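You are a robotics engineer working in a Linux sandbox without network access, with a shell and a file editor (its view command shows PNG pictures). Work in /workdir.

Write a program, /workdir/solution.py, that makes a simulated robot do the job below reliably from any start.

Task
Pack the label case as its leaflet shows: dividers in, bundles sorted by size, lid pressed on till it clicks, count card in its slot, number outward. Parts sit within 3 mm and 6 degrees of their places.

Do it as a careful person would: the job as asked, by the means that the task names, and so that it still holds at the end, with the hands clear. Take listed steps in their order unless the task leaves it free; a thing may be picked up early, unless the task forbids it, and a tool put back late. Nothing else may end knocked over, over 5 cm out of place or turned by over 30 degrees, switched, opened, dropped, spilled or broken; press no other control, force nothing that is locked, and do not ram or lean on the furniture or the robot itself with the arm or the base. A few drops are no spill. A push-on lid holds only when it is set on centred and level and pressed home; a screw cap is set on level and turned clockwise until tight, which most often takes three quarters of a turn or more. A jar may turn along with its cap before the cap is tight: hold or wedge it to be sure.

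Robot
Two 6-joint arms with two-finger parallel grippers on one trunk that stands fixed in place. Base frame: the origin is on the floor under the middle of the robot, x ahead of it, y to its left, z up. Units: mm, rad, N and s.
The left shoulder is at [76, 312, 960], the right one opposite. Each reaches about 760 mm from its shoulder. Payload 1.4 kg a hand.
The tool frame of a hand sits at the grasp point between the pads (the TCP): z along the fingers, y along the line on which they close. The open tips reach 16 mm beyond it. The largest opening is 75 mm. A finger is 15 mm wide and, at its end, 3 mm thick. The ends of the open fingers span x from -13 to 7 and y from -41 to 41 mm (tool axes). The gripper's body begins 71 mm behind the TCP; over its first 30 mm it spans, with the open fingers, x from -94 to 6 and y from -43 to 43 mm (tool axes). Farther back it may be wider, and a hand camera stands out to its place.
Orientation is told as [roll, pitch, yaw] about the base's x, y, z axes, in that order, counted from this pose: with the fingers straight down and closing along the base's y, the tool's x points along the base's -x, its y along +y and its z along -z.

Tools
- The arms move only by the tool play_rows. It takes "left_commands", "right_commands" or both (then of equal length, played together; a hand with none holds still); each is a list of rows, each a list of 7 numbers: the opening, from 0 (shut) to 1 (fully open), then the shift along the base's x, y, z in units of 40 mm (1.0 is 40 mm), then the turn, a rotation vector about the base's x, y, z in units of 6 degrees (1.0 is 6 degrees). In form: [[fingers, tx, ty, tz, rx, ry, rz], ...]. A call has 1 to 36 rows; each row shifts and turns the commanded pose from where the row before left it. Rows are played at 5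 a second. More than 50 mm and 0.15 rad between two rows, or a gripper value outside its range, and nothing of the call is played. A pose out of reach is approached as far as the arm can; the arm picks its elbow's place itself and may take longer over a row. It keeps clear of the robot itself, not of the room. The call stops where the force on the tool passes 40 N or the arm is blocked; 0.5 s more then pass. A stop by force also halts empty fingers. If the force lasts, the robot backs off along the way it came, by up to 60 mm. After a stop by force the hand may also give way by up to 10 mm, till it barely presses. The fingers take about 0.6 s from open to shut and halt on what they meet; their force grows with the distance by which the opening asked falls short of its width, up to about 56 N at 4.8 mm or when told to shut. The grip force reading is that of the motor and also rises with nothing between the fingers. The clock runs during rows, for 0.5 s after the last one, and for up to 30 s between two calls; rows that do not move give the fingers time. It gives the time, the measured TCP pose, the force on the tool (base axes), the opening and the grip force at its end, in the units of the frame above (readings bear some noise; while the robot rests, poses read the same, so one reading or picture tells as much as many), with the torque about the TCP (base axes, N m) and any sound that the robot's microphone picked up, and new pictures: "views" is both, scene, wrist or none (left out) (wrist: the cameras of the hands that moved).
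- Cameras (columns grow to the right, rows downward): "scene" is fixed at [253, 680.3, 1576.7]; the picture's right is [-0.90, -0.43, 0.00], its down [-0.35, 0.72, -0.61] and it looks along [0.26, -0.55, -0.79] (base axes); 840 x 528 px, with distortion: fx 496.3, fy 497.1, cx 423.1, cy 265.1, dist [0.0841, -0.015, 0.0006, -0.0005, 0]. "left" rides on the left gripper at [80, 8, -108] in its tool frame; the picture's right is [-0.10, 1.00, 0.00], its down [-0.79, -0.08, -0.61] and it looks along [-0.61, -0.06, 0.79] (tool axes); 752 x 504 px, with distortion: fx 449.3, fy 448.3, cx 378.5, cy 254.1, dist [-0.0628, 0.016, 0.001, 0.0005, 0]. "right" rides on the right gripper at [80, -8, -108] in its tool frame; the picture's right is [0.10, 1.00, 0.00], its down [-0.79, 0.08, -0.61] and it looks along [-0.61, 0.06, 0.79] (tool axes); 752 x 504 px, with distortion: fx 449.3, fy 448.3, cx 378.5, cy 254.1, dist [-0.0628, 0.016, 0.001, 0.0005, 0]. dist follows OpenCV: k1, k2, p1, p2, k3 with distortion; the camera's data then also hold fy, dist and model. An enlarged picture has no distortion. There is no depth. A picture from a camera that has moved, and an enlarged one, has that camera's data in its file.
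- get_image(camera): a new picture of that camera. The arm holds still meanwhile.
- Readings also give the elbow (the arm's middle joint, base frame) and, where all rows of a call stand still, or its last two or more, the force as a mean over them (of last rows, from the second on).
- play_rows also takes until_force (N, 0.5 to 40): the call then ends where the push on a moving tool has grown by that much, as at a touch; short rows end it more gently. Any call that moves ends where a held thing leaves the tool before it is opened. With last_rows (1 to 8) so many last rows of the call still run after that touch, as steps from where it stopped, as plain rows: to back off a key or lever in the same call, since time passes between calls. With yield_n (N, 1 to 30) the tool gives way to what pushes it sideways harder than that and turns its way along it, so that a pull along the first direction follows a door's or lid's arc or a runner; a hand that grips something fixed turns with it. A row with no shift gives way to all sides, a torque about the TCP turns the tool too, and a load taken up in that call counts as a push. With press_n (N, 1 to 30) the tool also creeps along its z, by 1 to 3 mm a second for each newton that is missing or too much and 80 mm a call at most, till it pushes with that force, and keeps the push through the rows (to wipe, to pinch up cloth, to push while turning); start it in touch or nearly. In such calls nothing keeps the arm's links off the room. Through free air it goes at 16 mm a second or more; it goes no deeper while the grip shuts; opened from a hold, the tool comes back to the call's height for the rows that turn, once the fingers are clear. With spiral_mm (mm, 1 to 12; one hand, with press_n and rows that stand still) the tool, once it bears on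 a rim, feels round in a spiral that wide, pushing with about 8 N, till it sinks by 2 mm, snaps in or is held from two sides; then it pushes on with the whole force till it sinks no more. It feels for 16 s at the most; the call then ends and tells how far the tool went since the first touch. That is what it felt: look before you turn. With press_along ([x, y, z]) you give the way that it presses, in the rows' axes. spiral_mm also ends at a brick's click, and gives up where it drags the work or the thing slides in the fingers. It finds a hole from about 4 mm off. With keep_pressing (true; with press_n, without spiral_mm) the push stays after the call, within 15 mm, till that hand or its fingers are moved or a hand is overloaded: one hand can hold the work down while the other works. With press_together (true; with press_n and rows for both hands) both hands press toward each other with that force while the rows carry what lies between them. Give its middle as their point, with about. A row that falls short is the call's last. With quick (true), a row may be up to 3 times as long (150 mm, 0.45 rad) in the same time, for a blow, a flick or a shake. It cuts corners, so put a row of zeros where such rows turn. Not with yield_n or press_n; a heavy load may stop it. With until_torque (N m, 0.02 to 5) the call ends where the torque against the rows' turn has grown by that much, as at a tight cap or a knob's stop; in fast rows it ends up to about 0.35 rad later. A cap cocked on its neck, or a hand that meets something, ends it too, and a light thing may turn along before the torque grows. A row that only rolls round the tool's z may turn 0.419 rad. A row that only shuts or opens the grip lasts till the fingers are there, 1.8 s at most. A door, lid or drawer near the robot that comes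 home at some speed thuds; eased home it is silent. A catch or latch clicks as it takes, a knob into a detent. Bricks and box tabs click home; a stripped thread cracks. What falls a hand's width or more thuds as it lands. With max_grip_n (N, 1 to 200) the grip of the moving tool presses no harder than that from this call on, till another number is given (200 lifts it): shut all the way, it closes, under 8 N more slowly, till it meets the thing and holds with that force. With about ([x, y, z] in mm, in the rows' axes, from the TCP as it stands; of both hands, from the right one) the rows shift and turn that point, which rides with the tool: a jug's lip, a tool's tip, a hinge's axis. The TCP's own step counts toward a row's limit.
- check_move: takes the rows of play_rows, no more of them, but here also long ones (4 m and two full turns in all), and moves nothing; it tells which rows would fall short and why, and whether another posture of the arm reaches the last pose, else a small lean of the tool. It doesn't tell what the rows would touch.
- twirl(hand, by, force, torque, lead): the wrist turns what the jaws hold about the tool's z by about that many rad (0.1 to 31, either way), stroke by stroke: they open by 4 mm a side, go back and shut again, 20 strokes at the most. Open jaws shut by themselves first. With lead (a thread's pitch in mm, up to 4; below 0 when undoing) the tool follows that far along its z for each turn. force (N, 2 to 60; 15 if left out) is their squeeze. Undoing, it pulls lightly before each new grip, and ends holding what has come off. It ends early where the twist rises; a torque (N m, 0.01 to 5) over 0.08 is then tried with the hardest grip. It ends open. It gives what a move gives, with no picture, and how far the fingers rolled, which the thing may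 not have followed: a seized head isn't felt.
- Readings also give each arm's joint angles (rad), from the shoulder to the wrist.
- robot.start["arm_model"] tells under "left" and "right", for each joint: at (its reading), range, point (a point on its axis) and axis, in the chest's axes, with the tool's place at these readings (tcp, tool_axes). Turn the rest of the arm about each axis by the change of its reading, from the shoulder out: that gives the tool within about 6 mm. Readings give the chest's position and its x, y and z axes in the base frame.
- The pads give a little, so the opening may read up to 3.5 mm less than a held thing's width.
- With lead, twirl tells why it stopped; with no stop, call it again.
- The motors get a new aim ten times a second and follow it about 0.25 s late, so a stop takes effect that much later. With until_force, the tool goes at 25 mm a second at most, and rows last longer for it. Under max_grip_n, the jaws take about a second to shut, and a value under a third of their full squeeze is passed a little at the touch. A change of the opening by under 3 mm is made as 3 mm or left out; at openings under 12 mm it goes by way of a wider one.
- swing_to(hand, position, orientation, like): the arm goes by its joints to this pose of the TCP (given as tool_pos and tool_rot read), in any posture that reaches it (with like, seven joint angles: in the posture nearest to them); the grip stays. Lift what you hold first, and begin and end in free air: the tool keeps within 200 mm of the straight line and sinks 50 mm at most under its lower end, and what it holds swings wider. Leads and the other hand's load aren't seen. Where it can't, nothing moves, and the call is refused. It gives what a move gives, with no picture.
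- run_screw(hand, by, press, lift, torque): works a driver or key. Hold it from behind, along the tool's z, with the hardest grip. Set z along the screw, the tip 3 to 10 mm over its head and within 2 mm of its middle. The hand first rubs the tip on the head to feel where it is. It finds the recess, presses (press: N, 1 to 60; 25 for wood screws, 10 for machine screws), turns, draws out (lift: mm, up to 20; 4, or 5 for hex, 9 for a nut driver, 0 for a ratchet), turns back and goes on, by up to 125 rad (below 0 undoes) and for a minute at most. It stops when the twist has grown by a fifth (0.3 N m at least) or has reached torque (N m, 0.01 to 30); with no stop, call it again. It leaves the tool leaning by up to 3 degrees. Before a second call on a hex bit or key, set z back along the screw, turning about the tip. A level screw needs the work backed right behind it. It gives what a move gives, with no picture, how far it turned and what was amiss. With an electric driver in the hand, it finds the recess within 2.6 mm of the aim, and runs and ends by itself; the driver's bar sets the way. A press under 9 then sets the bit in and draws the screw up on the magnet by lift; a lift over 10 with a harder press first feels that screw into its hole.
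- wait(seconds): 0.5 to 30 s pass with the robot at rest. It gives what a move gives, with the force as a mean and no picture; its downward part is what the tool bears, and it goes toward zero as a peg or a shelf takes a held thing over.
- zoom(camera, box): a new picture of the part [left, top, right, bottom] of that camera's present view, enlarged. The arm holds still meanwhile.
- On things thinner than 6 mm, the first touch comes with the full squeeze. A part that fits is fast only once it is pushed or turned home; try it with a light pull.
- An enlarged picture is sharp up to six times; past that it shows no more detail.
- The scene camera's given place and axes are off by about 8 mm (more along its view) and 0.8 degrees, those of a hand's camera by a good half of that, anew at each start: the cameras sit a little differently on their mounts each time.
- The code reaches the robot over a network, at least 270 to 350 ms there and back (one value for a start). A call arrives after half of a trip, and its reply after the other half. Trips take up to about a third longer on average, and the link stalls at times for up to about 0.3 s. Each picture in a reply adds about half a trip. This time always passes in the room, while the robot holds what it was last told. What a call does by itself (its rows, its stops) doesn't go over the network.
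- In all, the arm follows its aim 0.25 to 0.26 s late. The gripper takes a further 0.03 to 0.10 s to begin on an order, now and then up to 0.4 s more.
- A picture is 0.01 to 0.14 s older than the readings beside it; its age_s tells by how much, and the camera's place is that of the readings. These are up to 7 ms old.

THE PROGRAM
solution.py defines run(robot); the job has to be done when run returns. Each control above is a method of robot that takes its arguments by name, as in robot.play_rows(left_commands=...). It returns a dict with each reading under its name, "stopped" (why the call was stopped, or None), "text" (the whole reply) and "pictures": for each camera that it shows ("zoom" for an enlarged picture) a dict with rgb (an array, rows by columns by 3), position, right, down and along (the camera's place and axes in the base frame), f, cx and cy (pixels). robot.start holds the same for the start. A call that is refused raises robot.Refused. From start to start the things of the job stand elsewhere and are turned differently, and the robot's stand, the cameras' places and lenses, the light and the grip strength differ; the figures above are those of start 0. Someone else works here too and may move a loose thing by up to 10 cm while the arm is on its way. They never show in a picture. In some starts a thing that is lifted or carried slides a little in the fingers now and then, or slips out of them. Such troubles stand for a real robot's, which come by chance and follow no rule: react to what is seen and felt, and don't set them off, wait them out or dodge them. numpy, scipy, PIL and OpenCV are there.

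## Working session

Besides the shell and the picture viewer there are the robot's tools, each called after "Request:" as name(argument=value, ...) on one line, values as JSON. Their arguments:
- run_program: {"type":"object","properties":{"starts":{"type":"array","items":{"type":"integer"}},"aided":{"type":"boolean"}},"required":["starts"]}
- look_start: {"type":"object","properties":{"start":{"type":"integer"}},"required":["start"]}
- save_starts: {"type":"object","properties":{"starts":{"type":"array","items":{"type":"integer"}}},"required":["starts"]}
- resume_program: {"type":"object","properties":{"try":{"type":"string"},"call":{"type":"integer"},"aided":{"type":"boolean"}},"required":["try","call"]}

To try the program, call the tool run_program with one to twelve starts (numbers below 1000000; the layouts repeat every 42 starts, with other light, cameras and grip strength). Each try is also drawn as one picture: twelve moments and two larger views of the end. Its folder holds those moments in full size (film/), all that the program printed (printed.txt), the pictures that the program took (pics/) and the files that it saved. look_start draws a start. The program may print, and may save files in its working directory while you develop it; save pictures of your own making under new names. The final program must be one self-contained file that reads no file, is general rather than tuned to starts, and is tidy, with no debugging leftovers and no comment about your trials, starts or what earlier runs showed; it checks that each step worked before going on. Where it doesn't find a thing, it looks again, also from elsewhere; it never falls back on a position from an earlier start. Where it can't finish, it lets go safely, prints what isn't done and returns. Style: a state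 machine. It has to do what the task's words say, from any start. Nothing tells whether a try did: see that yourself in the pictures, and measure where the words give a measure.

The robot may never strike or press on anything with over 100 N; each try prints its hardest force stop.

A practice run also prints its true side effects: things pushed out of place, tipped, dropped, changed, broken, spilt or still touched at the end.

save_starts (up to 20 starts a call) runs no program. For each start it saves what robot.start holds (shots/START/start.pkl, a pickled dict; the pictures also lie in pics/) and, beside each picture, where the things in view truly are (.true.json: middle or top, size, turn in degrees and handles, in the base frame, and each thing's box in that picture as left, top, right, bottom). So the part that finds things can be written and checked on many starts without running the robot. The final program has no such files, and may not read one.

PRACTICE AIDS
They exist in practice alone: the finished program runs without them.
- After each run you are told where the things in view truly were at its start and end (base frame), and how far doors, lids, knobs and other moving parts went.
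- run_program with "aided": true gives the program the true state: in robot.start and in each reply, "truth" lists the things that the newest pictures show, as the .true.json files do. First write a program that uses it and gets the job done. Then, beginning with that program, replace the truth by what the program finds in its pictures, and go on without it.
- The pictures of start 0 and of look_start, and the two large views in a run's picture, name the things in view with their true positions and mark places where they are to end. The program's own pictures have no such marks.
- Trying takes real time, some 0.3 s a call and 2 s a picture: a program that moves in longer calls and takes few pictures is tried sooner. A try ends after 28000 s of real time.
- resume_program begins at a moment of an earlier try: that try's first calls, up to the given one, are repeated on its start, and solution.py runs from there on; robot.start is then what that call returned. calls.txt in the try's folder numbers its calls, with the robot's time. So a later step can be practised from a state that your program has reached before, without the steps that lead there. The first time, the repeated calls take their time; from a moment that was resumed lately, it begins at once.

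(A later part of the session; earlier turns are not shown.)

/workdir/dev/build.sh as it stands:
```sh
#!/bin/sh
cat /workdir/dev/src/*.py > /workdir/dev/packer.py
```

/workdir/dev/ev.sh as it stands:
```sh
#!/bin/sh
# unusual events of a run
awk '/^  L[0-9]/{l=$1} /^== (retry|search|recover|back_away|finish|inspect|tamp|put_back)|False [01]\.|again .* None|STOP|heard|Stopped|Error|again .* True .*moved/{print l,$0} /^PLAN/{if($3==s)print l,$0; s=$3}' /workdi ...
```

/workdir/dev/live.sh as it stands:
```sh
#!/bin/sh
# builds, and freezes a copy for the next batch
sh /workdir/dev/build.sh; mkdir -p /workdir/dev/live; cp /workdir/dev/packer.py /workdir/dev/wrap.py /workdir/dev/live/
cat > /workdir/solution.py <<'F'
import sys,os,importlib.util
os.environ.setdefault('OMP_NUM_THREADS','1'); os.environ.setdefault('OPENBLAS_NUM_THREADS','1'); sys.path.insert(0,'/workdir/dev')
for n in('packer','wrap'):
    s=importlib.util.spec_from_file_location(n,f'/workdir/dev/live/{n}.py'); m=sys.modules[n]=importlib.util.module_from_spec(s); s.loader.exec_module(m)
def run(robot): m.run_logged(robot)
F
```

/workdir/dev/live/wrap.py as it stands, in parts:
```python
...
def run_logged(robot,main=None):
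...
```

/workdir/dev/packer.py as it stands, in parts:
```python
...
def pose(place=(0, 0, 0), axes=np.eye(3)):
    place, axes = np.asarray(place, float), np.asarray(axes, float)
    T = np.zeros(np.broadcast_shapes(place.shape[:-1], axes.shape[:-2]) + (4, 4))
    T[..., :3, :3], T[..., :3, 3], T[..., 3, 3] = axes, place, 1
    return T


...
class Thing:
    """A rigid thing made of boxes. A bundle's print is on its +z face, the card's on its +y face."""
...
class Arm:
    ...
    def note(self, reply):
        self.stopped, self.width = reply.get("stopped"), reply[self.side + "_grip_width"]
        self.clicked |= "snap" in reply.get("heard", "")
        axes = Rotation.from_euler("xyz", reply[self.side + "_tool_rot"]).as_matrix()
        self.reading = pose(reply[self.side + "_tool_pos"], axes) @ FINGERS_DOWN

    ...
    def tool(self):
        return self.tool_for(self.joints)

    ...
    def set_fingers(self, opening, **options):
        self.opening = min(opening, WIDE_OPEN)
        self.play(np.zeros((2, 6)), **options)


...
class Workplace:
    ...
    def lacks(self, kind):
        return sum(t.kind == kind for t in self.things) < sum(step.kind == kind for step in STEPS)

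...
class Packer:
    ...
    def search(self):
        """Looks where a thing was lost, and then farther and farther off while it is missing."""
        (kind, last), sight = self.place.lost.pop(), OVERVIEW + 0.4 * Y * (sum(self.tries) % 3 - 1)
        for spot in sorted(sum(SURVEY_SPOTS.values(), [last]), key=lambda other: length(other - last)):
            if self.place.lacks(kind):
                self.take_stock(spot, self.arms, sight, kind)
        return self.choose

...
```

```bash
cd /workdir/dev && cat wrap.py; sed -n 60,200p src/10_geometry.py; cat ed.py
```

```text
"""Development wrapper: logs states, calls and snapshots."""
from dbg import *
import contextlib,traceback,warnings
warnings.filterwarnings('ignore','Gimbal')
KIND={'divider':'divider','count card':'card','case lid':'lid','l label bundle':'red','spare label bundle':'purple','label case':'case',**{k+' label bundle':k for k in SIZES}}
class Proxy:
    def __init__(s,r): s.r=r; s.start=r.start; s.Refused=r.Refused; s.n=0; s.pics={'left':0,'right':0,'scene':0,'zoom':0}; s.truth=None; s.last=None
    def __getattr__(s,name):
        if name.startswith('__') or name=='r': raise AttributeError(name)
        def f(**kw):
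            o=getattr(s.r,name)(**kw); s.n+=1
            for c in o.get('pictures',{}): s.pics[c]+=1; s.last=(c,s.pics[c],{k:v for k,v in o['pictures'][c].items() if k!='rgb'}); s.truth=o.get('truth')
            if name=='play_rows':
                h='left' if 'left_commands' in kw else 'right'; rows=np.array(kw[h+'_commands'])
                extra={k:v for k,v in o.items() if not k.startswith(('left','right','chest')) and k not in('text','stopped','clock','truth','pictures')}
                print(f"   #{s.n} t{o['clock']} {h[0]} n{len(rows)} g{rows[0,0]*75:.0f} d",rows[:,1:4].sum(0)*40,'w',o[h+'_grip_width'],o[h+'_grasp_force'],'F',o[h+'_force'],{k:v for k,v in kw.items() if 'comm' not in k} or '',('STOP '+o['stopped']) if o['stopped'] else '',('EXTRA '+str(extra)) if extra else '')
            return o
        return f
def rv(T): return np.degrees(Rotation.from_matrix(T[:3,:3]).as_euler('xyz'))
def snap(place,arm):
    a=copy.copy(arm); a.robot=None; a.reply=None; return pickle.dumps((place,a))
def run_logged(robot,main=None):
    px=Proxy(robot); log=[]; W=None
    if 'truth' in robot.start:
        c=[t for t in robot.start['truth'] if t['name']=='green work board']
        if c: W=np.array(c[0]['centre'])+[92.6,0,0]
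        c=[t for t in robot.start['truth'] if t['name']=='count card']
        if c: W=np.array(c[0]['centre'])+[87.6,-245,-20]
    P=Packer(px); obs=Workplace.observe; t0=time.time()
    def observe(self,arm):
        b=snap(self,arm); v=obs(self,arm); log.append(dict(state=b,pic=px.last,truth=px.truth,W=W,call=px.n,st=cur[0]))
        line=f'  L{len(log)-1} #{px.n} tool {arm.tool[:3,3]} lag {arm.lag[2]:.1f} case {self.case.middle[:2]} {rv(self.case.pose)[2]:.2f} '+' '.join(notes); notes.clear()
        if self.held and P.plan: d=difference(self.held.pose,P.target()); e=difference(self.in_hand,inverse(P.plan.grip)); line+=f' off {d[:3]} {np.degrees(d[3:])} slide {e[:3]} {np.degrees(e[4]):.1f}'+err(self.held)
        print(line); return v
    def err(t):
        if W is None or not px.truth: return ''
        c=[t.middle-(np.array(u['centre'])-W-(12*Z if t.kind=='lid' else 0)) for u in px.truth if KIND.get(u['name'])==t.kind]
        return f' ERR {min(c,key=length).round(1)}' if c else ''
    notes=[]; cur=['']; fc=packer.fit_camera; ft=packer.fit_thing; fa=Workplace.find_again; ts=Workplace.take_stock; lastfit=[None]
    def fit_camera_(v,l,*a): f=fc(v,l,*a); notes.append(f'{l.kind[0]}{f.share:.2f}/{f.count}'); return f
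    fr=Workplace.fit_resting
    def fr_(*a): f=lastfit[0]=fr(*a); return f
    Workplace.fit_resting=fr_
    def fit_thing_(v,k,*a):
        f=ft(v,k,*a)
        if sys._getframe(1).f_code.co_name=='find_held': notes.append(f'h{f.share:.2f}/{f.count}')
        return f
    def find_again_(self,v,t):
        p=t.pose; r=fa(self,v,t); d=difference(t.pose,p)
        if sys._getframe(1).f_code.co_name!='take_stock' or r is False: print(f'  again {t.kind} {r} {lastfit[0].share:.2f}/{lastfit[0].count} at',t.middle,rv(t.pose).round(),'moved',d[:3],np.degrees(d[3:]).round(1),err(t))
        return r
    def take_stock_(self,v,*a):
        old=list(self.things); t=time.process_time(); ts(self,v,*a)
        for t_ in self.things:
            if t_ not in old: print('  new',t_.kind,t_.middle,rv(t_.pose).round(),t_.print_seen,err(t_))
    packer.fit_camera=fit_camera_; packer.fit_thing=fit_thing_; Workplace.observe=observe; Workplace.find_again=find_again_; Workplace.take_stock=take_stock_
    def wrap(name):
        f=getattr(P,name)
        def g():
            cur[0]=name; print(f'== {name} #{px.n} real {time.time()-t0:.0f} cpu {time.process_time():.0f}',flush=True); r=f()
            if r and r.__name__=='approach':
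                p=P.plan; print(f'PLAN step {P.packed.index(None) if None in P.packed else -1} {p.thing.kind} at',p.thing.middle.round(),p.arm.side,'w',p.width,'gap',p.gap,p.deed,'cost %.2f'%p.cost,'grip',rv(p.grip@FINGERS_DOWN).round(),'skew %.0f'%np.degrees(length(difference(p.grip,p.approach)[3:])),'target',p.target[:3,3].round(),rv(p.target).round())
            return r
        g.__name__=name; setattr(P,name,g)
    import inspect,re
    src=inspect.getsource(Packer); 
    for n in re.findall(r'def (\w+)\(self\)',src[src.index('# States.'):src.index('# Actions')]): wrap(n)
    with open('out.txt','w') as f, contextlib.redirect_stdout(f):
        try: (main or Packer.run)(P)
        except Exception: traceback.print_exc(file=f)
    pickle.dump(log,open('log.pkl','wb')); print(open('out.txt').read().splitlines()[-1][:200],P.tries)


def levelled(T):
    """T set down on the board, with only its turn about z kept."""
    return pose(T[:3, 3] * (1, 1, 0)) @ turn(Z, np.arctan2(T[1, 0], T[0, 0]))


def spread(shift, angle, frame=np.eye(4)):
    """Covariance of a pose with these standard deviations along and about the frame's axes."""
    axes = np.kron(np.eye(2), frame[:3, :3])
    return axes @ np.diag(np.r_[np.ones(3) * shift, np.ones(3) * angle] ** 2) @ axes.T


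def sub(f,*pairs):
    import glob
    p=glob.glob(f'/workdir/dev/src/{f}*')[0] if '.' not in f else f'/workdir/dev/{f}'; s=open(p).read()
    for a,b in zip(pairs[::2],pairs[1::2]):
        if isinstance(a,tuple):
            assert s.count(a[0])==1,(a[0],s.count(a[0])); i=s.index(a[0]); j=s.index(a[1],i+1) if a[1] else len(s); s=s[:i]+b+s[j:]
        else:
            assert s.count(a)==1,(a,s.count(a)); s=s.replace(a,b)
    open(p,'w').write(s)
```

```bash
cd /workdir/runs && python - <<'E'
import glob,re,numpy as np,collections
tot=collections.Counter(); 
for f in sorted(glob.glob('0[23]*_start*/out.txt')):
    if f[:3]<'024': continue
    kind=None; ev=[]; prev=None
    for l in open(f):
        if l.startswith('PLAN'): kind=l.split()[3]; step=l.split()[2]; prev=None; tot[kind]+=1
        m=re.search(r'slide \[([^\]]*)\] (\S+)',l)
        if m and l.startswith('  L'):
            v=np.r_[np.array(m[1].split(),float),float(m[2])]
            d=v if prev is None else v-prev
            if np.linalg.norm(d[[0,2]])>(4 if prev is None else 2): ev.append(f'{kind}{step}{"*" if prev is None else ""}:{np.linalg.norm(d[[0,2]]):.0f}/{d[3]:.0f}')
            prev=v
    if ev: print(f[:12],' '.join(ev)[:150])
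print(tot)
E
```

```text
024_start105 xl2*:4/-1 lid11:2/-1
024_start87/ lid11:3/2 lid11:4/-4 lid11:3/4 lid11:2/1 lid11:3/-0 lid11:4/1
024_start88/ lid11:2/3 lid11:2/-3
024_start90/ xl3:2/0 lid11:2/-1
024_start92/ divider1*:4/0 lid11:3/-3 lid11:3/3 lid11:4/-2 lid11:2/-0
024_start94/ xl3:2/-0 xl3:4/-2 lid11:6/-3 lid11:3/2 lid11:3/-3 lid11:6/4 lid11:6/-3
024_start96/ xxl6*:6/-2 xxl6:3/2 lid11:2/-1 lid11:4/1 lid11:3/0
024_start97/ lid11:4/1 lid11:4/-1 lid11:3/1 lid11:2/1 lid11:4/-0
024_start98/ lid11:3/1 lid11:6/0 lid11:3/-2 lid11:4/3 lid11:5/-3
025_start101 xxxl7*:6/0
025_start126 divider1*:4/0 xl3:6/16 xl3*:4/16
025_start128 xl2:2/-0
025_start91/ xl3:3/16
027_start240 divider1*:4/0 xl3:4/-12
028_start247 xl3:2/5
028_start250 divider1*:4/0 xxl4:2/-0 xxl6:6/22 xxl6:2/-7 xxxl10*:5/10
028_start252 xl3*:4/-0
028_start254 xl3:4/11
028_start257 divider1:5/5 divider1:2/3 xl3*:4/10 xl3:3/-10
028_start264 xxl6:3/-1
030_start296 divider1*:5/0 xl3:8/20 xl3:3/-8
030_start299 xl3:4/8 xxl6:2/0
030_start301 xl3:3/11 xl3:2/0
030_start303 xxxl10:3/0
030_start304 lid11:5/-0
030_start306 divider0*:4/0 divider1:2/2 xxl6:4/-1 lid11:3/6 lid11:2/-4
032_start324 lid11:2/-1
032_start338 divider1*:4/0
032_start341 xl3:4/-11 xl3*:6/15 xl3:6/16 xl3:7/17 xl3:5/14
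032_start348 lid11:3/0
032_start354 xl3:3/-14 xl3:2/13 lid11:2/0 lid11:2/-0
032_start363 xl3:2/1
032_start369 xxl6:4/10 xxl6:3/-3 xxl6:4/-7
032_start371 divider1*:5/0
033_start390 divider0*:4/0
033_start408 xl3:2/1
033_start410 divider1*:4/0
033_start417 divider1*:4/0
Counter({'xxxl': 336, 'xxl': 279, 'lid': 213, 'xl': 199, 'divider': 187, 'card': 77, 'case': 34})
```

```bash
cd /workdir/dev && grep -n "def " src/40_arm.py | tr '\n' ';' | sed 's/  */ /g'; echo; sed -n '/def note/,/def settle/p;/def play/,$p' src/40_arm.py | awk '!s[$0]++' | head -120
```

```text
22:def link_frames(joints):;29:def tool_at(joints):;33:def joints_at(tool):;48:def joint_errors(errors, joints):;56:def true_tool(errors, joints):;64: def __init__(self, robot, side):;77: def note(self, reply):;84: def joints(self):;88: def tool(self):;92: def stretched(self):;97: def robot_frame(self):;100: def tool_for(self, joints):;103: def joints_for(self, tool):;110: def leeway(self, tool):;118: def within_reach(self, tool):;121: def falls_short(self, tool):;124: def camera_slopes(self, joints):;130: def camera_covariance(self):;134: def view_of(self, picture):;143: def settle(self):;146: def look(self):;149: def learn_mount(self, view):;158: def learn(self, fit):;176: def doubt_stand(self):;182: def lag(self):;185: def play(self, steps, **options):;196: def move(self, *tools, pace=30.0, touching=False, **options):;206: def learn_lag(self):;209: def set_fingers(self, opening, **options):;
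    def note(self, reply):
        self.stopped, self.width = reply.get("stopped"), reply[self.side + "_grip_width"]
        self.clicked |= "snap" in reply.get("heard", "")
        axes = Rotation.from_euler("xyz", reply[self.side + "_tool_rot"]).as_matrix()
        self.reading = pose(reply[self.side + "_tool_pos"], axes) @ FINGERS_DOWN

    @property
    def joints(self):
        return joints_at(inverse(self.foot) @ self.reading)
    def tool(self):
        return self.tool_for(self.joints)
    def stretched(self):
        """Whether the elbow is so straight that the joints' friction may be taken for a push on the tool."""
        return self.joints[2] < STRETCHED_ELBOW
    def robot_frame(self):
        return self.stand @ nudged(np.eye(4), self.errors[:6] * (1, 1, 1, 0, 0, 0)) @ inverse(self.foot)
    def tool_for(self, joints):
        return self.stand @ true_tool(self.errors, joints) @ self.slack
    def joints_for(self, tool):
        """The joint readings that give a true pose; one that is too far is drawn in, so that the elbow stays bent."""
        stand, end = self.stand @ nudged(np.eye(4), self.errors[:6]), nudged(np.eye(4), self.errors[18:]) @ self.slack
        true = joints_at(inverse(stand) @ tool @ inverse(end))
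        joints = true - joint_errors(self.errors, true - self.errors[6:12])
        return joints + np.maximum(JOINT_LOW[2] + 0.01 - joints[..., 2:3], 0) * (0, -0.5, 1, -0.5, 0, 0)
    def leeway(self, tool):
        """How far a pose is from a joint's limit, in rad, or from the robot's own body, in units of 100 mm."""
        joints = self.joints_for(tool)
        bulk, balls = (apply(tool_at(joints), points) for points in (HAND_BULK, HAND_BALLS[:, :3]))
        from_foot = np.maximum(bulk[..., 0] - 75, np.abs(bulk[..., 1]) - 55)
        from_slab = length(np.maximum(balls[..., ::2] - SLAB_EDGE, 0)) - HAND_BALLS[:, 3]
        return np.concatenate([joints - JOINT_LOW, JOINT_HIGH - joints, from_foot / 100, from_slab / 100], -1).min(-1)
    def within_reach(self, tool):
        return self.tool_for(np.clip(self.joints_for(tool), JOINT_LOW + 0.01, JOINT_HIGH - 0.01))
    def falls_short(self, tool):
        return length((self.within_reach(tool) - tool)[:3, 3]) > 1.5
    def camera_slopes(self, joints):
        trials = self.errors + np.r_[np.zeros((1, 24)), 1e-3 * np.diag(ERROR_SPREAD)]
        cameras = self.stand @ true_tool(trials, joints[..., None, :]) @ self.mount
        changes = difference(cameras[..., 1:, :, :], cameras[..., :1, :, :])
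        return cameras[..., 0, :, :], np.swapaxes(changes, -1, -2) / (1e-3 * ERROR_SPREAD)
    def camera_covariance(self):
        slopes = self.camera_slopes(self.joints)[1]
        return slopes @ self.error_covariance @ slopes.T + PLAY
    def view_of(self, picture):
        view = View(picture)
        self.reading = view.pose @ self.mount_fits[0].pose
        if self.width > WIDE_OPEN - 0.3 and len(self.mount_fits) < 6:
            self.learn_mount(View(picture))
        view.pose = self.tool @ self.mount
        view.hide_hand(self.tool, self.width)
        return view
    def settle(self):
    def play(self, steps, **options):
        """Plays steps of the commanded pose; False if the robot stopped short."""
        rows = np.c_[np.full(len(steps), self.opening / WIDE_OPEN), steps / np.repeat([40, np.radians(6)], 3)].tolist()
        for first in range(0, len(rows), 36):
            self.note(self.robot.play_rows(**{self.side + "_commands": rows[first:first + 36]}, **options))
            if self.stopped:
                self.command = self.reading
                return False
        self.command = functools.reduce(nudged, steps, self.command)
        return True
    def move(self, *tools, pace=30.0, touching=False, **options):
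        """Takes the tool through true poses, at so many mm a row; in free air, its lag is learnt as well."""
        path = np.r_[[self.command], self.foot @ tool_at(self.joints_for(np.array(tools)))]
        legs = difference(path[1:], path[:-1])
        counts = 1 + np.maximum(length(legs[:, :3]) / pace, length(legs[:, 3:]) / 0.14).astype(int)
        arrived = self.play(np.repeat(legs / counts[:, None], counts, 0), **options)
        if not touching:
            self.learn_lag()
        return arrived
    def learn_lag(self):
        self.command = nudged(self.command, self.lag * (0.25 if length(self.lag[:3]) < 5 else 1))
    def set_fingers(self, opening, **options):
        self.opening = min(opening, WIDE_OPEN)
        self.play(np.zeros((2, 6)), **options)
```

```bash
cd /workdir && cmp solution.py dev/good_033.py && cmp dev/packer.py dev/good_033.py && echo "solution.py = good_033" ; ls runs | tail -3; cp -r dev/src dev/src_bak10; sed -n 1,20p dev/dbg.py | cut -c1-200; cat dev/m2.py
```

```text
solution.py = good_033
034_start1422
034_start1467
034_start1511
import sys,os,pickle,json,glob,time
os.environ.setdefault('OMP_NUM_THREADS','1'); os.environ.setdefault('OPENBLAS_NUM_THREADS','1')
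sys.path.insert(0,'/workdir/dev')
import packer
from packer import *
from mont import mont
from tab import things as truth
np.set_printoptions(precision=2,suppress=True,linewidth=200)
def draw(v,things,scale=1):
    im=cv2.resize(v.image[...,::-1].clip(0,255).astype(np.uint8),None,fx=scale,fy=scale,interpolation=cv2.INTER_CUBIC)
    for t in things:
        S=edge_probes(v,t,[o for o in things if o is not t])
        if S:
            o,sc=edge_matches(v,S,3); good=(sc*np.exp(-.5*(o/.8)**2)).max(1)
            for u,g in zip(S.pixels,good): cv2.circle(im,tuple((((u+.5)*scale-.5)*16).astype(int).tolist()),9,(0,0,255) if g<.15 else (255,255,0),-1,cv2.LINE_AA,4)
    return im
def case_of(s):
    c=[t for t in truth(s%42) if t['name']=='count card'][0]['centre']; return pose([c[0]+87.6,c[1]-245,740])
# montage of looks from several runs: mode run:idx ...
from rp import *
mode=sys.argv[1]; ims=[]
if os.path.exists('/workdir/pics/m1.png'): os.remove('/workdir/pics/m1.png')
for s in sys.argv[2:]:
    r,i=s.split(':'); w,a,v=replay(load(r.replace('_','_start'))[int(i)])
    if mode=='c': u=v.project(apply(a.tool,[0,0,22])); ims+=[crop(v,w.others(),u,(80,105),2,l) for l in(False,True)]
    else: ims.append(draw(v,w.others() if mode=='f' else [],.8))
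mont(ims,4 if mode=='c' else 2,'/workdir/pics/m1.png')
```

```bash
cd /workdir/dev && cat > drop_lid.txt <<'F'
from packer import *
import packer
def main(P):
    rng=np.random.default_rng(int(abs(P.robot.start['left_tool_pos'][0])*10)); left=[4]
    choose,carry=P.choose,P.carry; packer.TRIES_PER_STEP=14
    def choose2():
        if P.index==0 and not P.chores and not P.unsurveyed and not P.place.lost:
            P.packed[:11]=[Thing('xl',pose())]*11; P.index=11
        if P.packed[11] or P.index==11 and P.place.lacks('lid'): return None
        return choose()
    def carry2():
        if left[0] and P.place.held.kind=='lid':
            left[0]-=1; arm=P.arm; play=arm.play
            def dropping(steps,**o):
                n=rng.integers(4,7 if left[0] else 9); steps=steps[:n+1]
                rows=np.c_[np.zeros(len(steps)),steps/np.repeat([40,np.radians(6)],3)]; rows[-2:,0]=.9
                arm.note(P.robot.play_rows(**{arm.side+'_commands':rows.tolist()})); arm.command=arm.reading
                del arm.play; arm.set_fingers(0); print('DROP',n,arm.tool[:3,3]); return False
            arm.play=dropping
        return carry()
    choose2.__name__='choose'; P.choose,P.carry=choose2,carry2
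    P.run()
def run(robot): m.run_logged(robot,main)
F
sh live.sh && cat drop_lid.txt >> ../solution.py
```

```text
(no output)
```

Request:
run_program(starts=[5,12,0,2,3,8,6,1], aided=true)

```text
start 5: the program ran to its end; ended at 189 s after 76 calls; force stops 0; side effects: none; picture: runs/035_start5/film.png
truly, at the start (base frame, mm): divider middle [700.0, 345.0, 753.0], turned 0.0 degrees; divider middle [645.0, 345.0, 753.0], turned 0.0 degrees; xxl label bundle middle [446.0, 384.0, 752.0], turned -52.0 degrees; xxxl label bundle middle [442.0, 262.0, 752.0], turned 94.0 degrees; xl label bundle middle [458.0, 205.0, 752.0], turned -85.0 degrees; xxxl label bundle middle [444.0, 142.0, 752.0], turned -177.0 degrees; xxxl label bundle middle [452.0, -5.0, 752.0], turned -83.0 degrees; xxl label bundle middle [428.0, -92.0, 752.0], turned 102.0 degrees; xl label bundle middle [480.0, -206.0, 752.0], turned -122.0 degrees; xxxl label bundle middle [510.0, -119.0, 752.0], turned 120.0 degrees; xxl label bundle middle [643.0, -141.0, 752.0], turned 92.0 degrees; count card middle [590.0, 345.0, 760.0], turned -90.0 degrees; case lid middle [550.0, 100.0, 764.0], turned -90.0 degrees; l label bundle middle [458.0, 65.0, 752.0], turned -94.0 degrees; small square tray middle [520.0, -390.0, 741.0], turned -90.0 degrees; spare label bundle middle [485.0, -278.0, 742.0], turned -84.0 degrees
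truly, at the end (base frame, mm): divider middle [700.0, 345.0, 753.0], turned 0.0 degrees; divider middle [645.0, 345.0, 753.0], turned 0.0 degrees; xxl label bundle middle [446.0, 384.0, 752.0], turned -52.0 degrees; xxxl label bundle middle [442.0, 262.0, 752.0], turned 94.0 degrees; xl label bundle middle [458.0, 205.0, 752.0], turned -85.0 degrees; xxxl label bundle middle [444.0, 142.0, 752.0], turned -177.0 degrees; xxxl label bundle middle [452.0, -5.0, 752.0], turned -83.0 degrees; xxl label bundle middle [428.0, -92.0, 752.0], turned 102.0 degrees; xl label bundle middle [480.0, -206.0, 752.0], turned -122.0 degrees; xxxl label bundle middle [510.0, -119.0, 752.0], turned 120.0 degrees; xxl label bundle middle [643.0, -141.0, 752.0], turned 92.0 degrees; count card middle [590.0, 345.0, 760.0], turned -90.0 degrees; case lid middle [498.0, 95.0, 763.0], turned -89.0 degrees; small square tray middle [520.0, -390.0, 741.0], turned -90.0 degrees; spare label bundle middle [485.0, -278.0, 742.0], turned -84.0 degrees; thread reel middle [565.0, -280.0, 757.0], turned 90.0 degrees
Not done: lid, card, putting the case back [0, 0, 0, 0, 0, 0, 0, 0, 0, 0, 0, 1, 0]

start 12: the program ran to its end; ended at 197 s after 74 calls; force stops 0; side effects: none; picture: runs/035_start12/film.png
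truly, at the start (base frame, mm): divider middle [700.0, 295.0, 753.0], turned 0.0 degrees; divider middle [645.0, 295.0, 753.0], turned 0.0 degrees; xxl label bundle middle [438.0, 330.0, 752.0], turned -44.0 degrees; xxxl label bundle middle [482.0, 222.0, 752.0], turned -77.0 degrees; xl label bundle middle [422.0, 157.0, 752.0], turned 127.0 degrees; xxxl label bundle middle [452.0, 85.0, 752.0], turned -95.0 degrees; xxxl label bundle middle [414.0, -54.0, 751.0], turned -68.0 degrees; xxl label bundle middle [395.0, -106.0, 744.0], turned -26.0 degrees; xl label bundle middle [434.0, -182.0, 752.0], turned -118.0 degrees; xxxl label bundle middle [536.0, -208.0, 752.0], turned 2.0 degrees; xxl label bundle middle [626.0, -183.0, 752.0], turned 146.0 degrees; count card middle [590.0, 295.0, 760.0], turned -90.0 degrees; case lid middle [558.0, 97.0, 764.0], turned 92.0 degrees; spare label bundle middle [485.0, -328.0, 742.0], turned -84.0 degrees; small square tray middle [520.0, -440.0, 741.0], turned -90.0 degrees; thread reel middle [565.0, -330.0, 757.0], turned 90.0 degrees
truly, at the end (base frame, mm): divider middle [700.0, 295.0, 753.0], turned 0.0 degrees; divider middle [645.0, 295.0, 753.0], turned 0.0 degrees; xxl label bundle middle [438.0, 330.0, 752.0], turned -44.0 degrees; xxxl label bundle middle [482.0, 222.0, 752.0], turned -77.0 degrees; xl label bundle middle [422.0, 157.0, 752.0], turned 127.0 degrees; xxxl label bundle middle [452.0, 85.0, 752.0], turned -95.0 degrees; xxxl label bundle middle [414.0, -54.0, 751.0], turned -68.0 degrees; xxl label bundle middle [395.0, -106.0, 744.0], turned -26.0 degrees; xl label bundle middle [434.0, -182.0, 752.0], turned -118.0 degrees; xxxl label bundle middle [536.0, -208.0, 752.0], turned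 2.0 degrees; xxl label bundle middle [626.0, -183.0, 752.0], turned 146.0 degrees; count card middle [590.0, 295.0, 760.0], turned -90.0 degrees; case lid middle [500.0, 56.0, 763.0], turned 90.0 degrees; small square tray middle [520.0, -440.0, 741.0], turned -90.0 degrees; spare label bundle middle [485.0, -328.0, 742.0], turned -84.0 degrees; thread reel middle [565.0, -330.0, 757.0], turned 90.0 degrees
Not done: lid, card, putting the case back [0, 0, 0, 0, 0, 0, 0, 0, 0, 0, 0, 1, 0]

start 0: the program ran to its end; ended at 200 s after 78 calls; force stops 0; side effects: none; picture: runs/035_start0/film.png
truly, at the start (base frame, mm): divider middle [650.0, 245.0, 753.0], turned 0.0 degrees; divider middle [595.0, 245.0, 753.0], turned 0.0 degrees; xxl label bundle middle [423.0, 282.0, 752.0], turned -73.0 degrees; xxxl label bundle middle [402.0, 175.0, 752.0], turned -83.0 degrees; xl label bundle middle [388.0, 116.0, 752.0], turned -27.0 degrees; xxxl label bundle middle [414.0, 19.0, 752.0], turned 24.0 degrees; xxxl label bundle middle [419.0, -89.0, 752.0], turned 157.0 degrees; xxl label bundle middle [408.0, -175.0, 752.0], turned -99.0 degrees; xl label bundle middle [374.0, -314.0, 752.0], turned 36.0 degrees; xxxl label bundle middle [531.0, -212.0, 752.0], turned -127.0 degrees; xxl label bundle middle [592.0, -223.0, 752.0], turned 14.0 degrees; count card middle [540.0, 245.0, 760.0], turned -90.0 degrees; case lid middle [500.0, 0.0, 764.0], turned -90.0 degrees; l label bundle middle [408.0, -35.0, 752.0], turned -94.0 degrees; spare label bundle middle [435.0, -378.0, 742.0], turned -84.0 degrees; green work board middle [535.0, 0.0, 740.0], turned -90.0 degrees
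truly, at the end (base frame, mm): divider middle [650.0, 245.0, 753.0], turned 0.0 degrees; divider middle [595.0, 245.0, 753.0], turned 0.0 degrees; xxl label bundle middle [423.0, 282.0, 752.0], turned -73.0 degrees; xxxl label bundle middle [402.0, 175.0, 752.0], turned -83.0 degrees; xl label bundle middle [388.0, 116.0, 752.0], turned -27.0 degrees; xxxl label bundle middle [414.0, 19.0, 752.0], turned 25.0 degrees; xxxl label bundle middle [418.0, -89.0, 752.0], turned 159.0 degrees; xxl label bundle middle [408.0, -175.0, 752.0], turned -99.0 degrees; xl label bundle middle [374.0, -314.0, 752.0], turned 36.0 degrees; xxxl label bundle middle [531.0, -212.0, 752.0], turned -127.0 degrees; xxl label bundle middle [592.0, -223.0, 752.0], turned 14.0 degrees; count card middle [540.0, 245.0, 760.0], turned -90.0 degrees; case lid middle [518.0, -8.0, 773.0], turned -89.0 degrees; small square tray middle [470.0, -490.0, 741.0], turned -90.0 degrees; spare label bundle middle [435.0, -378.0, 742.0], turned -84.0 degrees; thread reel middle [515.0, -380.0, 757.0], turned 90.0 degrees
Not done: lid, card, putting the case back [0, 0, 0, 0, 0, 0, 0, 0, 0, 0, 0, 1, 0]

start 2: the program ran to its end; ended at 241 s after 93 calls; force stops 0; side effects: none; picture: runs/035_start2/film.png
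truly, at the start (base frame, mm): divider middle [650.0, 145.0, 753.0], turned 0.0 degrees; divider middle [595.0, 145.0, 753.0], turned 0.0 degrees; xxl label bundle middle [374.0, 145.0, 752.0], turned -111.0 degrees; xxxl label bundle middle [475.0, 106.0, 752.0], turned 75.0 degrees; xl label bundle middle [376.0, 11.0, 752.0], turned 166.0 degrees; xxxl label bundle middle [423.0, -71.0, 752.0], turned -119.0 degrees; xxxl label bundle middle [371.0, -205.0, 752.0], turned 7.0 degrees; xxl label bundle middle [435.0, -262.0, 752.0], turned -168.0 degrees; xl label bundle middle [381.0, -408.0, 752.0], turned -102.0 degrees; xxxl label bundle middle [493.0, -312.0, 752.0], turned -142.0 degrees; xxl label bundle middle [560.0, -304.0, 752.0], turned 26.0 degrees; count card middle [540.0, 145.0, 760.0], turned -90.0 degrees; case lid middle [500.0, -100.0, 764.0], turned -90.0 degrees; l label bundle middle [408.0, -135.0, 752.0], turned -94.0 degrees; green work board middle [535.0, -100.0, 740.0], turned -90.0 degrees; square mast middle [647.0, 560.0, 840.0], turned -90.0 degrees
truly, at the end (base frame, mm): divider middle [650.0, 145.0, 753.0], turned 0.0 degrees; divider middle [595.0, 145.0, 753.0], turned 0.0 degrees; xxl label bundle middle [374.0, 145.0, 752.0], turned -111.0 degrees; xxxl label bundle middle [475.0, 106.0, 752.0], turned 75.0 degrees; xl label bundle middle [376.0, 11.0, 752.0], turned 166.0 degrees; xxxl label bundle middle [423.0, -71.0, 752.0], turned -119.0 degrees; xxxl label bundle middle [371.0, -205.0, 752.0], turned 7.0 degrees; xxl label bundle middle [435.0, -262.0, 752.0], turned -168.0 degrees; xl label bundle middle [381.0, -408.0, 752.0], turned -102.0 degrees; xxxl label bundle middle [493.0, -312.0, 752.0], turned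 -142.0 degrees; xxl label bundle middle [560.0, -304.0, 752.0], turned 26.0 degrees; count card middle [540.0, 145.0, 760.0], turned -90.0 degrees; case lid middle [531.0, -71.0, 774.0], turned -90.0 degrees; spare label bundle middle [435.0, -478.0, 742.0], turned -84.0 degrees; small square tray middle [470.0, -590.0, 741.0], turned -90.0 degrees; thread reel middle [515.0, -480.0, 757.0], turned 90.0 degrees
Not done: lid, card, putting the case back [0, 0, 0, 0, 0, 0, 0, 0, 0, 0, 0, 2, 0]

start 3: the program ran to its end; ended at 150 s after 52 calls; force stops 0; side effects: none; picture: runs/035_start3/film.png
truly, at the start (base frame, mm): divider middle [650.0, 295.0, 753.0], turned 0.0 degrees; divider middle [595.0, 295.0, 753.0], turned 0.0 degrees; xxl label bundle middle [440.0, 295.0, 752.0], turned -92.0 degrees; xxxl label bundle middle [402.0, 225.0, 752.0], turned -83.0 degrees; xl label bundle middle [408.0, 155.0, 752.0], turned -85.0 degrees; xxxl label bundle middle [415.0, 101.0, 752.0], turned -70.0 degrees; xxxl label bundle middle [393.0, -95.0, 752.0], turned 158.0 degrees; xxl label bundle middle [431.0, -166.0, 752.0], turned -92.0 degrees; xl label bundle middle [371.0, -239.0, 752.0], turned -19.0 degrees; xxxl label bundle middle [513.0, -202.0, 752.0], turned 83.0 degrees; xxl label bundle middle [588.0, -185.0, 752.0], turned 35.0 degrees; count card middle [540.0, 295.0, 760.0], turned -90.0 degrees; case lid middle [500.0, 50.0, 764.0], turned -90.0 degrees; l label bundle middle [408.0, 15.0, 752.0], turned -94.0 degrees; green work board middle [535.0, 50.0, 740.0], turned -90.0 degrees; spare label bundle middle [435.0, -328.0, 742.0], turned -84.0 degrees
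truly, at the end (base frame, mm): divider middle [650.0, 295.0, 753.0], turned 0.0 degrees; divider middle [595.0, 295.0, 753.0], turned 0.0 degrees; xxl label bundle middle [440.0, 295.0, 752.0], turned -92.0 degrees; xxxl label bundle middle [402.0, 225.0, 752.0], turned -83.0 degrees; xl label bundle middle [408.0, 155.0, 752.0], turned -85.0 degrees; xxxl label bundle middle [415.0, 101.0, 752.0], turned -70.0 degrees; xxxl label bundle middle [393.0, -95.0, 752.0], turned 158.0 degrees; xxl label bundle middle [431.0, -166.0, 752.0], turned -92.0 degrees; xl label bundle middle [371.0, -239.0, 752.0], turned -19.0 degrees; xxxl label bundle middle [513.0, -202.0, 752.0], turned 83.0 degrees; xxl label bundle middle [588.0, -185.0, 752.0], turned 35.0 degrees; count card middle [540.0, 295.0, 760.0], turned -90.0 degrees; case lid middle [540.0, 40.0, 771.0], turned -91.0 degrees; small square tray middle [470.0, -440.0, 741.0], turned -90.0 degrees; spare label bundle middle [435.0, -328.0, 742.0], turned -84.0 degrees; thread reel middle [515.0, -330.0, 757.0], turned 90.0 degrees
Not done: lid, card [0, 0, 0, 0, 0, 0, 0, 0, 0, 0, 0, 1, 0]

start 8: the program ran to its end; ended at 146 s after 58 calls; force stops 0; side effects: none; picture: runs/035_start8/film.png
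truly, at the start (base frame, mm): divider middle [650.0, 295.0, 753.0], turned 0.0 degrees; divider middle [595.0, 295.0, 753.0], turned 0.0 degrees; xxl label bundle middle [477.0, 318.0, 752.0], turned 57.0 degrees; xxxl label bundle middle [459.0, 235.0, 752.0], turned -51.0 degrees; xl label bundle middle [401.0, 179.0, 752.0], turned 11.0 degrees; xxxl label bundle middle [372.0, 90.0, 752.0], turned 166.0 degrees; xxxl label bundle middle [402.0, -55.0, 752.0], turned -83.0 degrees; xxl label bundle middle [405.0, -108.0, 752.0], turned 75.0 degrees; xl label bundle middle [425.0, -243.0, 752.0], turned -28.0 degrees; xxxl label bundle middle [497.0, -161.0, 752.0], turned 90.0 degrees; xxl label bundle middle [628.0, -230.0, 752.0], turned 77.0 degrees; count card middle [540.0, 295.0, 760.0], turned -90.0 degrees; case lid middle [500.0, 50.0, 764.0], turned -90.0 degrees; l label bundle middle [408.0, 15.0, 752.0], turned -94.0 degrees; spare label bundle middle [435.0, -328.0, 742.0], turned -84.0 degrees; green work board middle [535.0, 50.0, 740.0], turned -90.0 degrees
truly, at the end (base frame, mm): divider middle [650.0, 295.0, 753.0], turned 0.0 degrees; divider middle [595.0, 295.0, 753.0], turned 0.0 degrees; xxl label bundle middle [477.0, 318.0, 752.0], turned 57.0 degrees; xxxl label bundle middle [459.0, 235.0, 752.0], turned -51.0 degrees; xl label bundle middle [401.0, 179.0, 752.0], turned 11.0 degrees; xxxl label bundle middle [372.0, 90.0, 752.0], turned 166.0 degrees; xl label bundle middle [425.0, -243.0, 752.0], turned -28.0 degrees; xxxl label bundle middle [497.0, -161.0, 752.0], turned 90.0 degrees; xxl label bundle middle [628.0, -230.0, 752.0], turned 77.0 degrees; count card middle [540.0, 295.0, 760.0], turned -90.0 degrees; case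 lid middle [529.0, 56.0, 767.0], turned -90.0 degrees; small square tray middle [470.0, -440.0, 741.0], turned -90.0 degrees; spare label bundle middle [435.0, -328.0, 742.0], turned -84.0 degrees; folded yellow t-shirt middle [675.0, -400.0, 761.0], turned -89.0 degrees
Not done: lid, card, putting the case back [0, 0, 0, 0, 0, 0, 0, 0, 0, 0, 0, 2, 0]

start 6: the program ran to its end; ended at 214 s after 74 calls; force stops 0; side effects: none; picture: runs/035_start6/film.png
truly, at the start (base frame, mm): divider middle [600.0, 295.0, 753.0], turned 0.0 degrees; divider middle [545.0, 295.0, 753.0], turned 0.0 degrees; xxl label bundle middle [434.0, 363.0, 752.0], turned -148.0 degrees; xxxl label bundle middle [352.0, 225.0, 752.0], turned -83.0 degrees; xl label bundle middle [304.0, 168.0, 748.0], turned 30.0 degrees; xxxl label bundle middle [375.0, 90.0, 752.0], turned -129.0 degrees; xxxl label bundle middle [332.0, -47.0, 752.0], turned 57.0 degrees; xxl label bundle middle [419.0, -139.0, 752.0], turned -95.0 degrees; xl label bundle middle [321.0, -194.0, 752.0], turned 145.0 degrees; xxxl label bundle middle [487.0, -192.0, 752.0], turned 174.0 degrees; xxl label bundle middle [556.0, -206.0, 752.0], turned -144.0 degrees; count card middle [490.0, 295.0, 760.0], turned -90.0 degrees; case lid middle [450.0, 50.0, 764.0], turned -90.0 degrees; l label bundle middle [358.0, 15.0, 752.0], turned -94.0 degrees; green work board middle [485.0, 50.0, 740.0], turned -90.0 degrees; spare label bundle middle [385.0, -328.0, 742.0], turned -84.0 degrees
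truly, at the end (base frame, mm): divider middle [600.0, 295.0, 753.0], turned 0.0 degrees; divider middle [545.0, 295.0, 753.0], turned 0.0 degrees; xxl label bundle middle [434.0, 363.0, 752.0], turned -148.0 degrees; xxxl label bundle middle [352.0, 225.0, 752.0], turned -83.0 degrees; xl label bundle middle [306.0, 170.0, 748.0], turned 29.0 degrees; xxxl label bundle middle [375.0, 90.0, 752.0], turned -129.0 degrees; xxxl label bundle middle [332.0, -47.0, 752.0], turned 57.0 degrees; xxl label bundle middle [419.0, -139.0, 752.0], turned -95.0 degrees; xl label bundle middle [321.0, -194.0, 752.0], turned 145.0 degrees; xxxl label bundle middle [487.0, -192.0, 752.0], turned 174.0 degrees; xxl label bundle middle [556.0, -206.0, 752.0], turned -144.0 degrees; count card middle [490.0, 295.0, 760.0], turned -90.0 degrees; case lid middle [534.0, 37.0, 774.0], turned -89.0 degrees; small square tray middle [420.0, -440.0, 741.0], turned -90.0 degrees; spare label bundle middle [385.0, -328.0, 742.0], turned -84.0 degrees; thread reel middle [465.0, -330.0, 757.0], turned 90.0 degrees
Not done: lid, card [0, 0, 0, 0, 0, 0, 0, 0, 0, 0, 0, 2, 0]

start 1: the program ran to its end; ended at 559 s after 335 calls; force stops 0; side effects: none; picture: runs/035_start1/film.png
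truly, at the start (base frame, mm): divider middle [550.0, 295.0, 753.0], turned 0.0 degrees; divider middle [495.0, 295.0, 753.0], turned 0.0 degrees; xxl label bundle middle [342.0, 333.0, 752.0], turned 125.0 degrees; xxxl label bundle middle [351.0, 268.0, 752.0], turned -110.0 degrees; xl label bundle middle [308.0, 155.0, 752.0], turned -85.0 degrees; xxxl label bundle middle [272.0, 104.0, 752.0], turned -95.0 degrees; xxxl label bundle middle [316.0, -70.0, 752.0], turned -129.0 degrees; xxl label bundle middle [308.0, -125.0, 752.0], turned -99.0 degrees; xl label bundle middle [353.0, -269.0, 752.0], turned -135.0 degrees; xxxl label bundle middle [398.0, -144.0, 752.0], turned 76.0 degrees; xxl label bundle middle [476.0, -234.0, 752.0], turned -32.0 degrees; count card middle [440.0, 295.0, 760.0], turned -90.0 degrees; case lid middle [400.0, 50.0, 764.0], turned -90.0 degrees; l label bundle middle [308.0, 15.0, 752.0], turned -94.0 degrees; green work board middle [435.0, 50.0, 740.0], turned -90.0 degrees; label case middle [513.0, 50.0, 748.0], turned -90.0 degrees
truly, at the end (base frame, mm): divider middle [550.0, 295.0, 753.0], turned 0.0 degrees; xxl label bundle middle [308.0, -125.0, 752.0], turned -99.0 degrees; xl label bundle middle [353.0, -269.0, 752.0], turned -135.0 degrees; xxxl label bundle middle [398.0, -144.0, 752.0], turned 76.0 degrees; xxl label bundle middle [476.0, -234.0, 752.0], turned -32.0 degrees; case lid middle [533.0, 48.0, 773.0], turned -91.0 degrees; small square tray middle [370.0, -440.0, 741.0], turned -90.0 degrees; spare label bundle middle [335.0, -328.0, 742.0], turned -84.0 degrees; thread reel middle [415.0, -330.0, 757.0], turned 90.0 degrees; square mast middle [547.0, 710.0, 840.0], turned -90.0 degrees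; folded yellow t-shirt middle [575.0, -399.0, 761.0], turned -89.0 degrees; folded yellow t-shirt middle [585.0, -395.0, 740.0], turned -91.0 degrees; mast block middle [547.0, 710.0, 750.0], turned -90.0 degrees; overlock thread cone middle [650.0, 675.0, 784.0], turned -90.0 degrees; overlock thread cone middle [685.0, 590.0, 784.0], turned -90.0 degrees
Not done: card [0, 0, 0, 0, 0, 0, 0, 0, 0, 0, 0, 7, 0]
```

```bash
cd /workdir/dev && cp good_033.py ../solution.py; for s in 5 12 0 2 3 8 6; do echo -n "035_$s:"; awk '/^DROP/{d=1} /^  L[0-9]/{if(d)l=substr($1,2); d=0} END{printf "%s ", l}' ../runs/035_start$s/out.txt; done > /tmp/a; cat /tmp/a; echo; python m2.py r $(cut -d' ' -f1,3-7 /tmp/a); sh ev.sh 035_start1 150 | head -40
```

```text
035_5:13 035_12:13 035_0:13 035_2:17 035_3:9 035_8:11 035_6:14 
L7 == search #18 
L8 == recover #26 
L8 == search #27 
L9 PLAN step 11 lid at [-116 -5 12] left w 56 gap 7 pack cost 0 grip [0 -18 0] skew 0
L10 == recover #37 
L10 == search #38 
L14 PLAN step 11 lid at [-115 -9 12] left w 56 gap 7 pack cost 0 grip [0 -18 0] skew 0
L15 == recover #56 
L15 == search #57 
L20 PLAN step 11 lid at [-87 -14 15] left w 56 gap 7 pack cost 0 grip [0 -18 0] skew 0
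L21 == recover #78 
L21 == search #79 
L22 PLAN step 11 lid at [-74 -13 12] left w 56 gap 7 pack cost 0 grip [0 -18 0] skew 0
L30 == retry #105 
L38 == retry #126 
L42 == retry #139 
L50 == retry #161 
L58 == retry #182 
L63 == retry #198 
L68 == retry #216 
L75 == retry #239 
L75 == put_back #240 
L76 == retry #243 
L76 #244 t427 l n29 g0 d [-0 -3 -71] w 55 51  {'until_force': 12} STOP  6 (left hand): the force on the tool changed by as much as was asked; the comm
L77 PLAN step 11 lid at [-86 -18 19] left w 56 gap 7 pack cost 1 grip [0 -30 0] skew 0
L78 PLAN step 11 lid at [-80 -17 12] left w 56 gap 7 pack cost 1 grip [0 -30 0] skew 0
L87 == retry #276 
L91 == retry #290 
L96 == retry #305 
L104 #329 t545 l n15 g0 d [0 0 0] w 55 52  {'press_n': 26, 'press_along': [0, 0, -1]} EXTRA {'heard': 'snap'}
L105 == finish #334 
```

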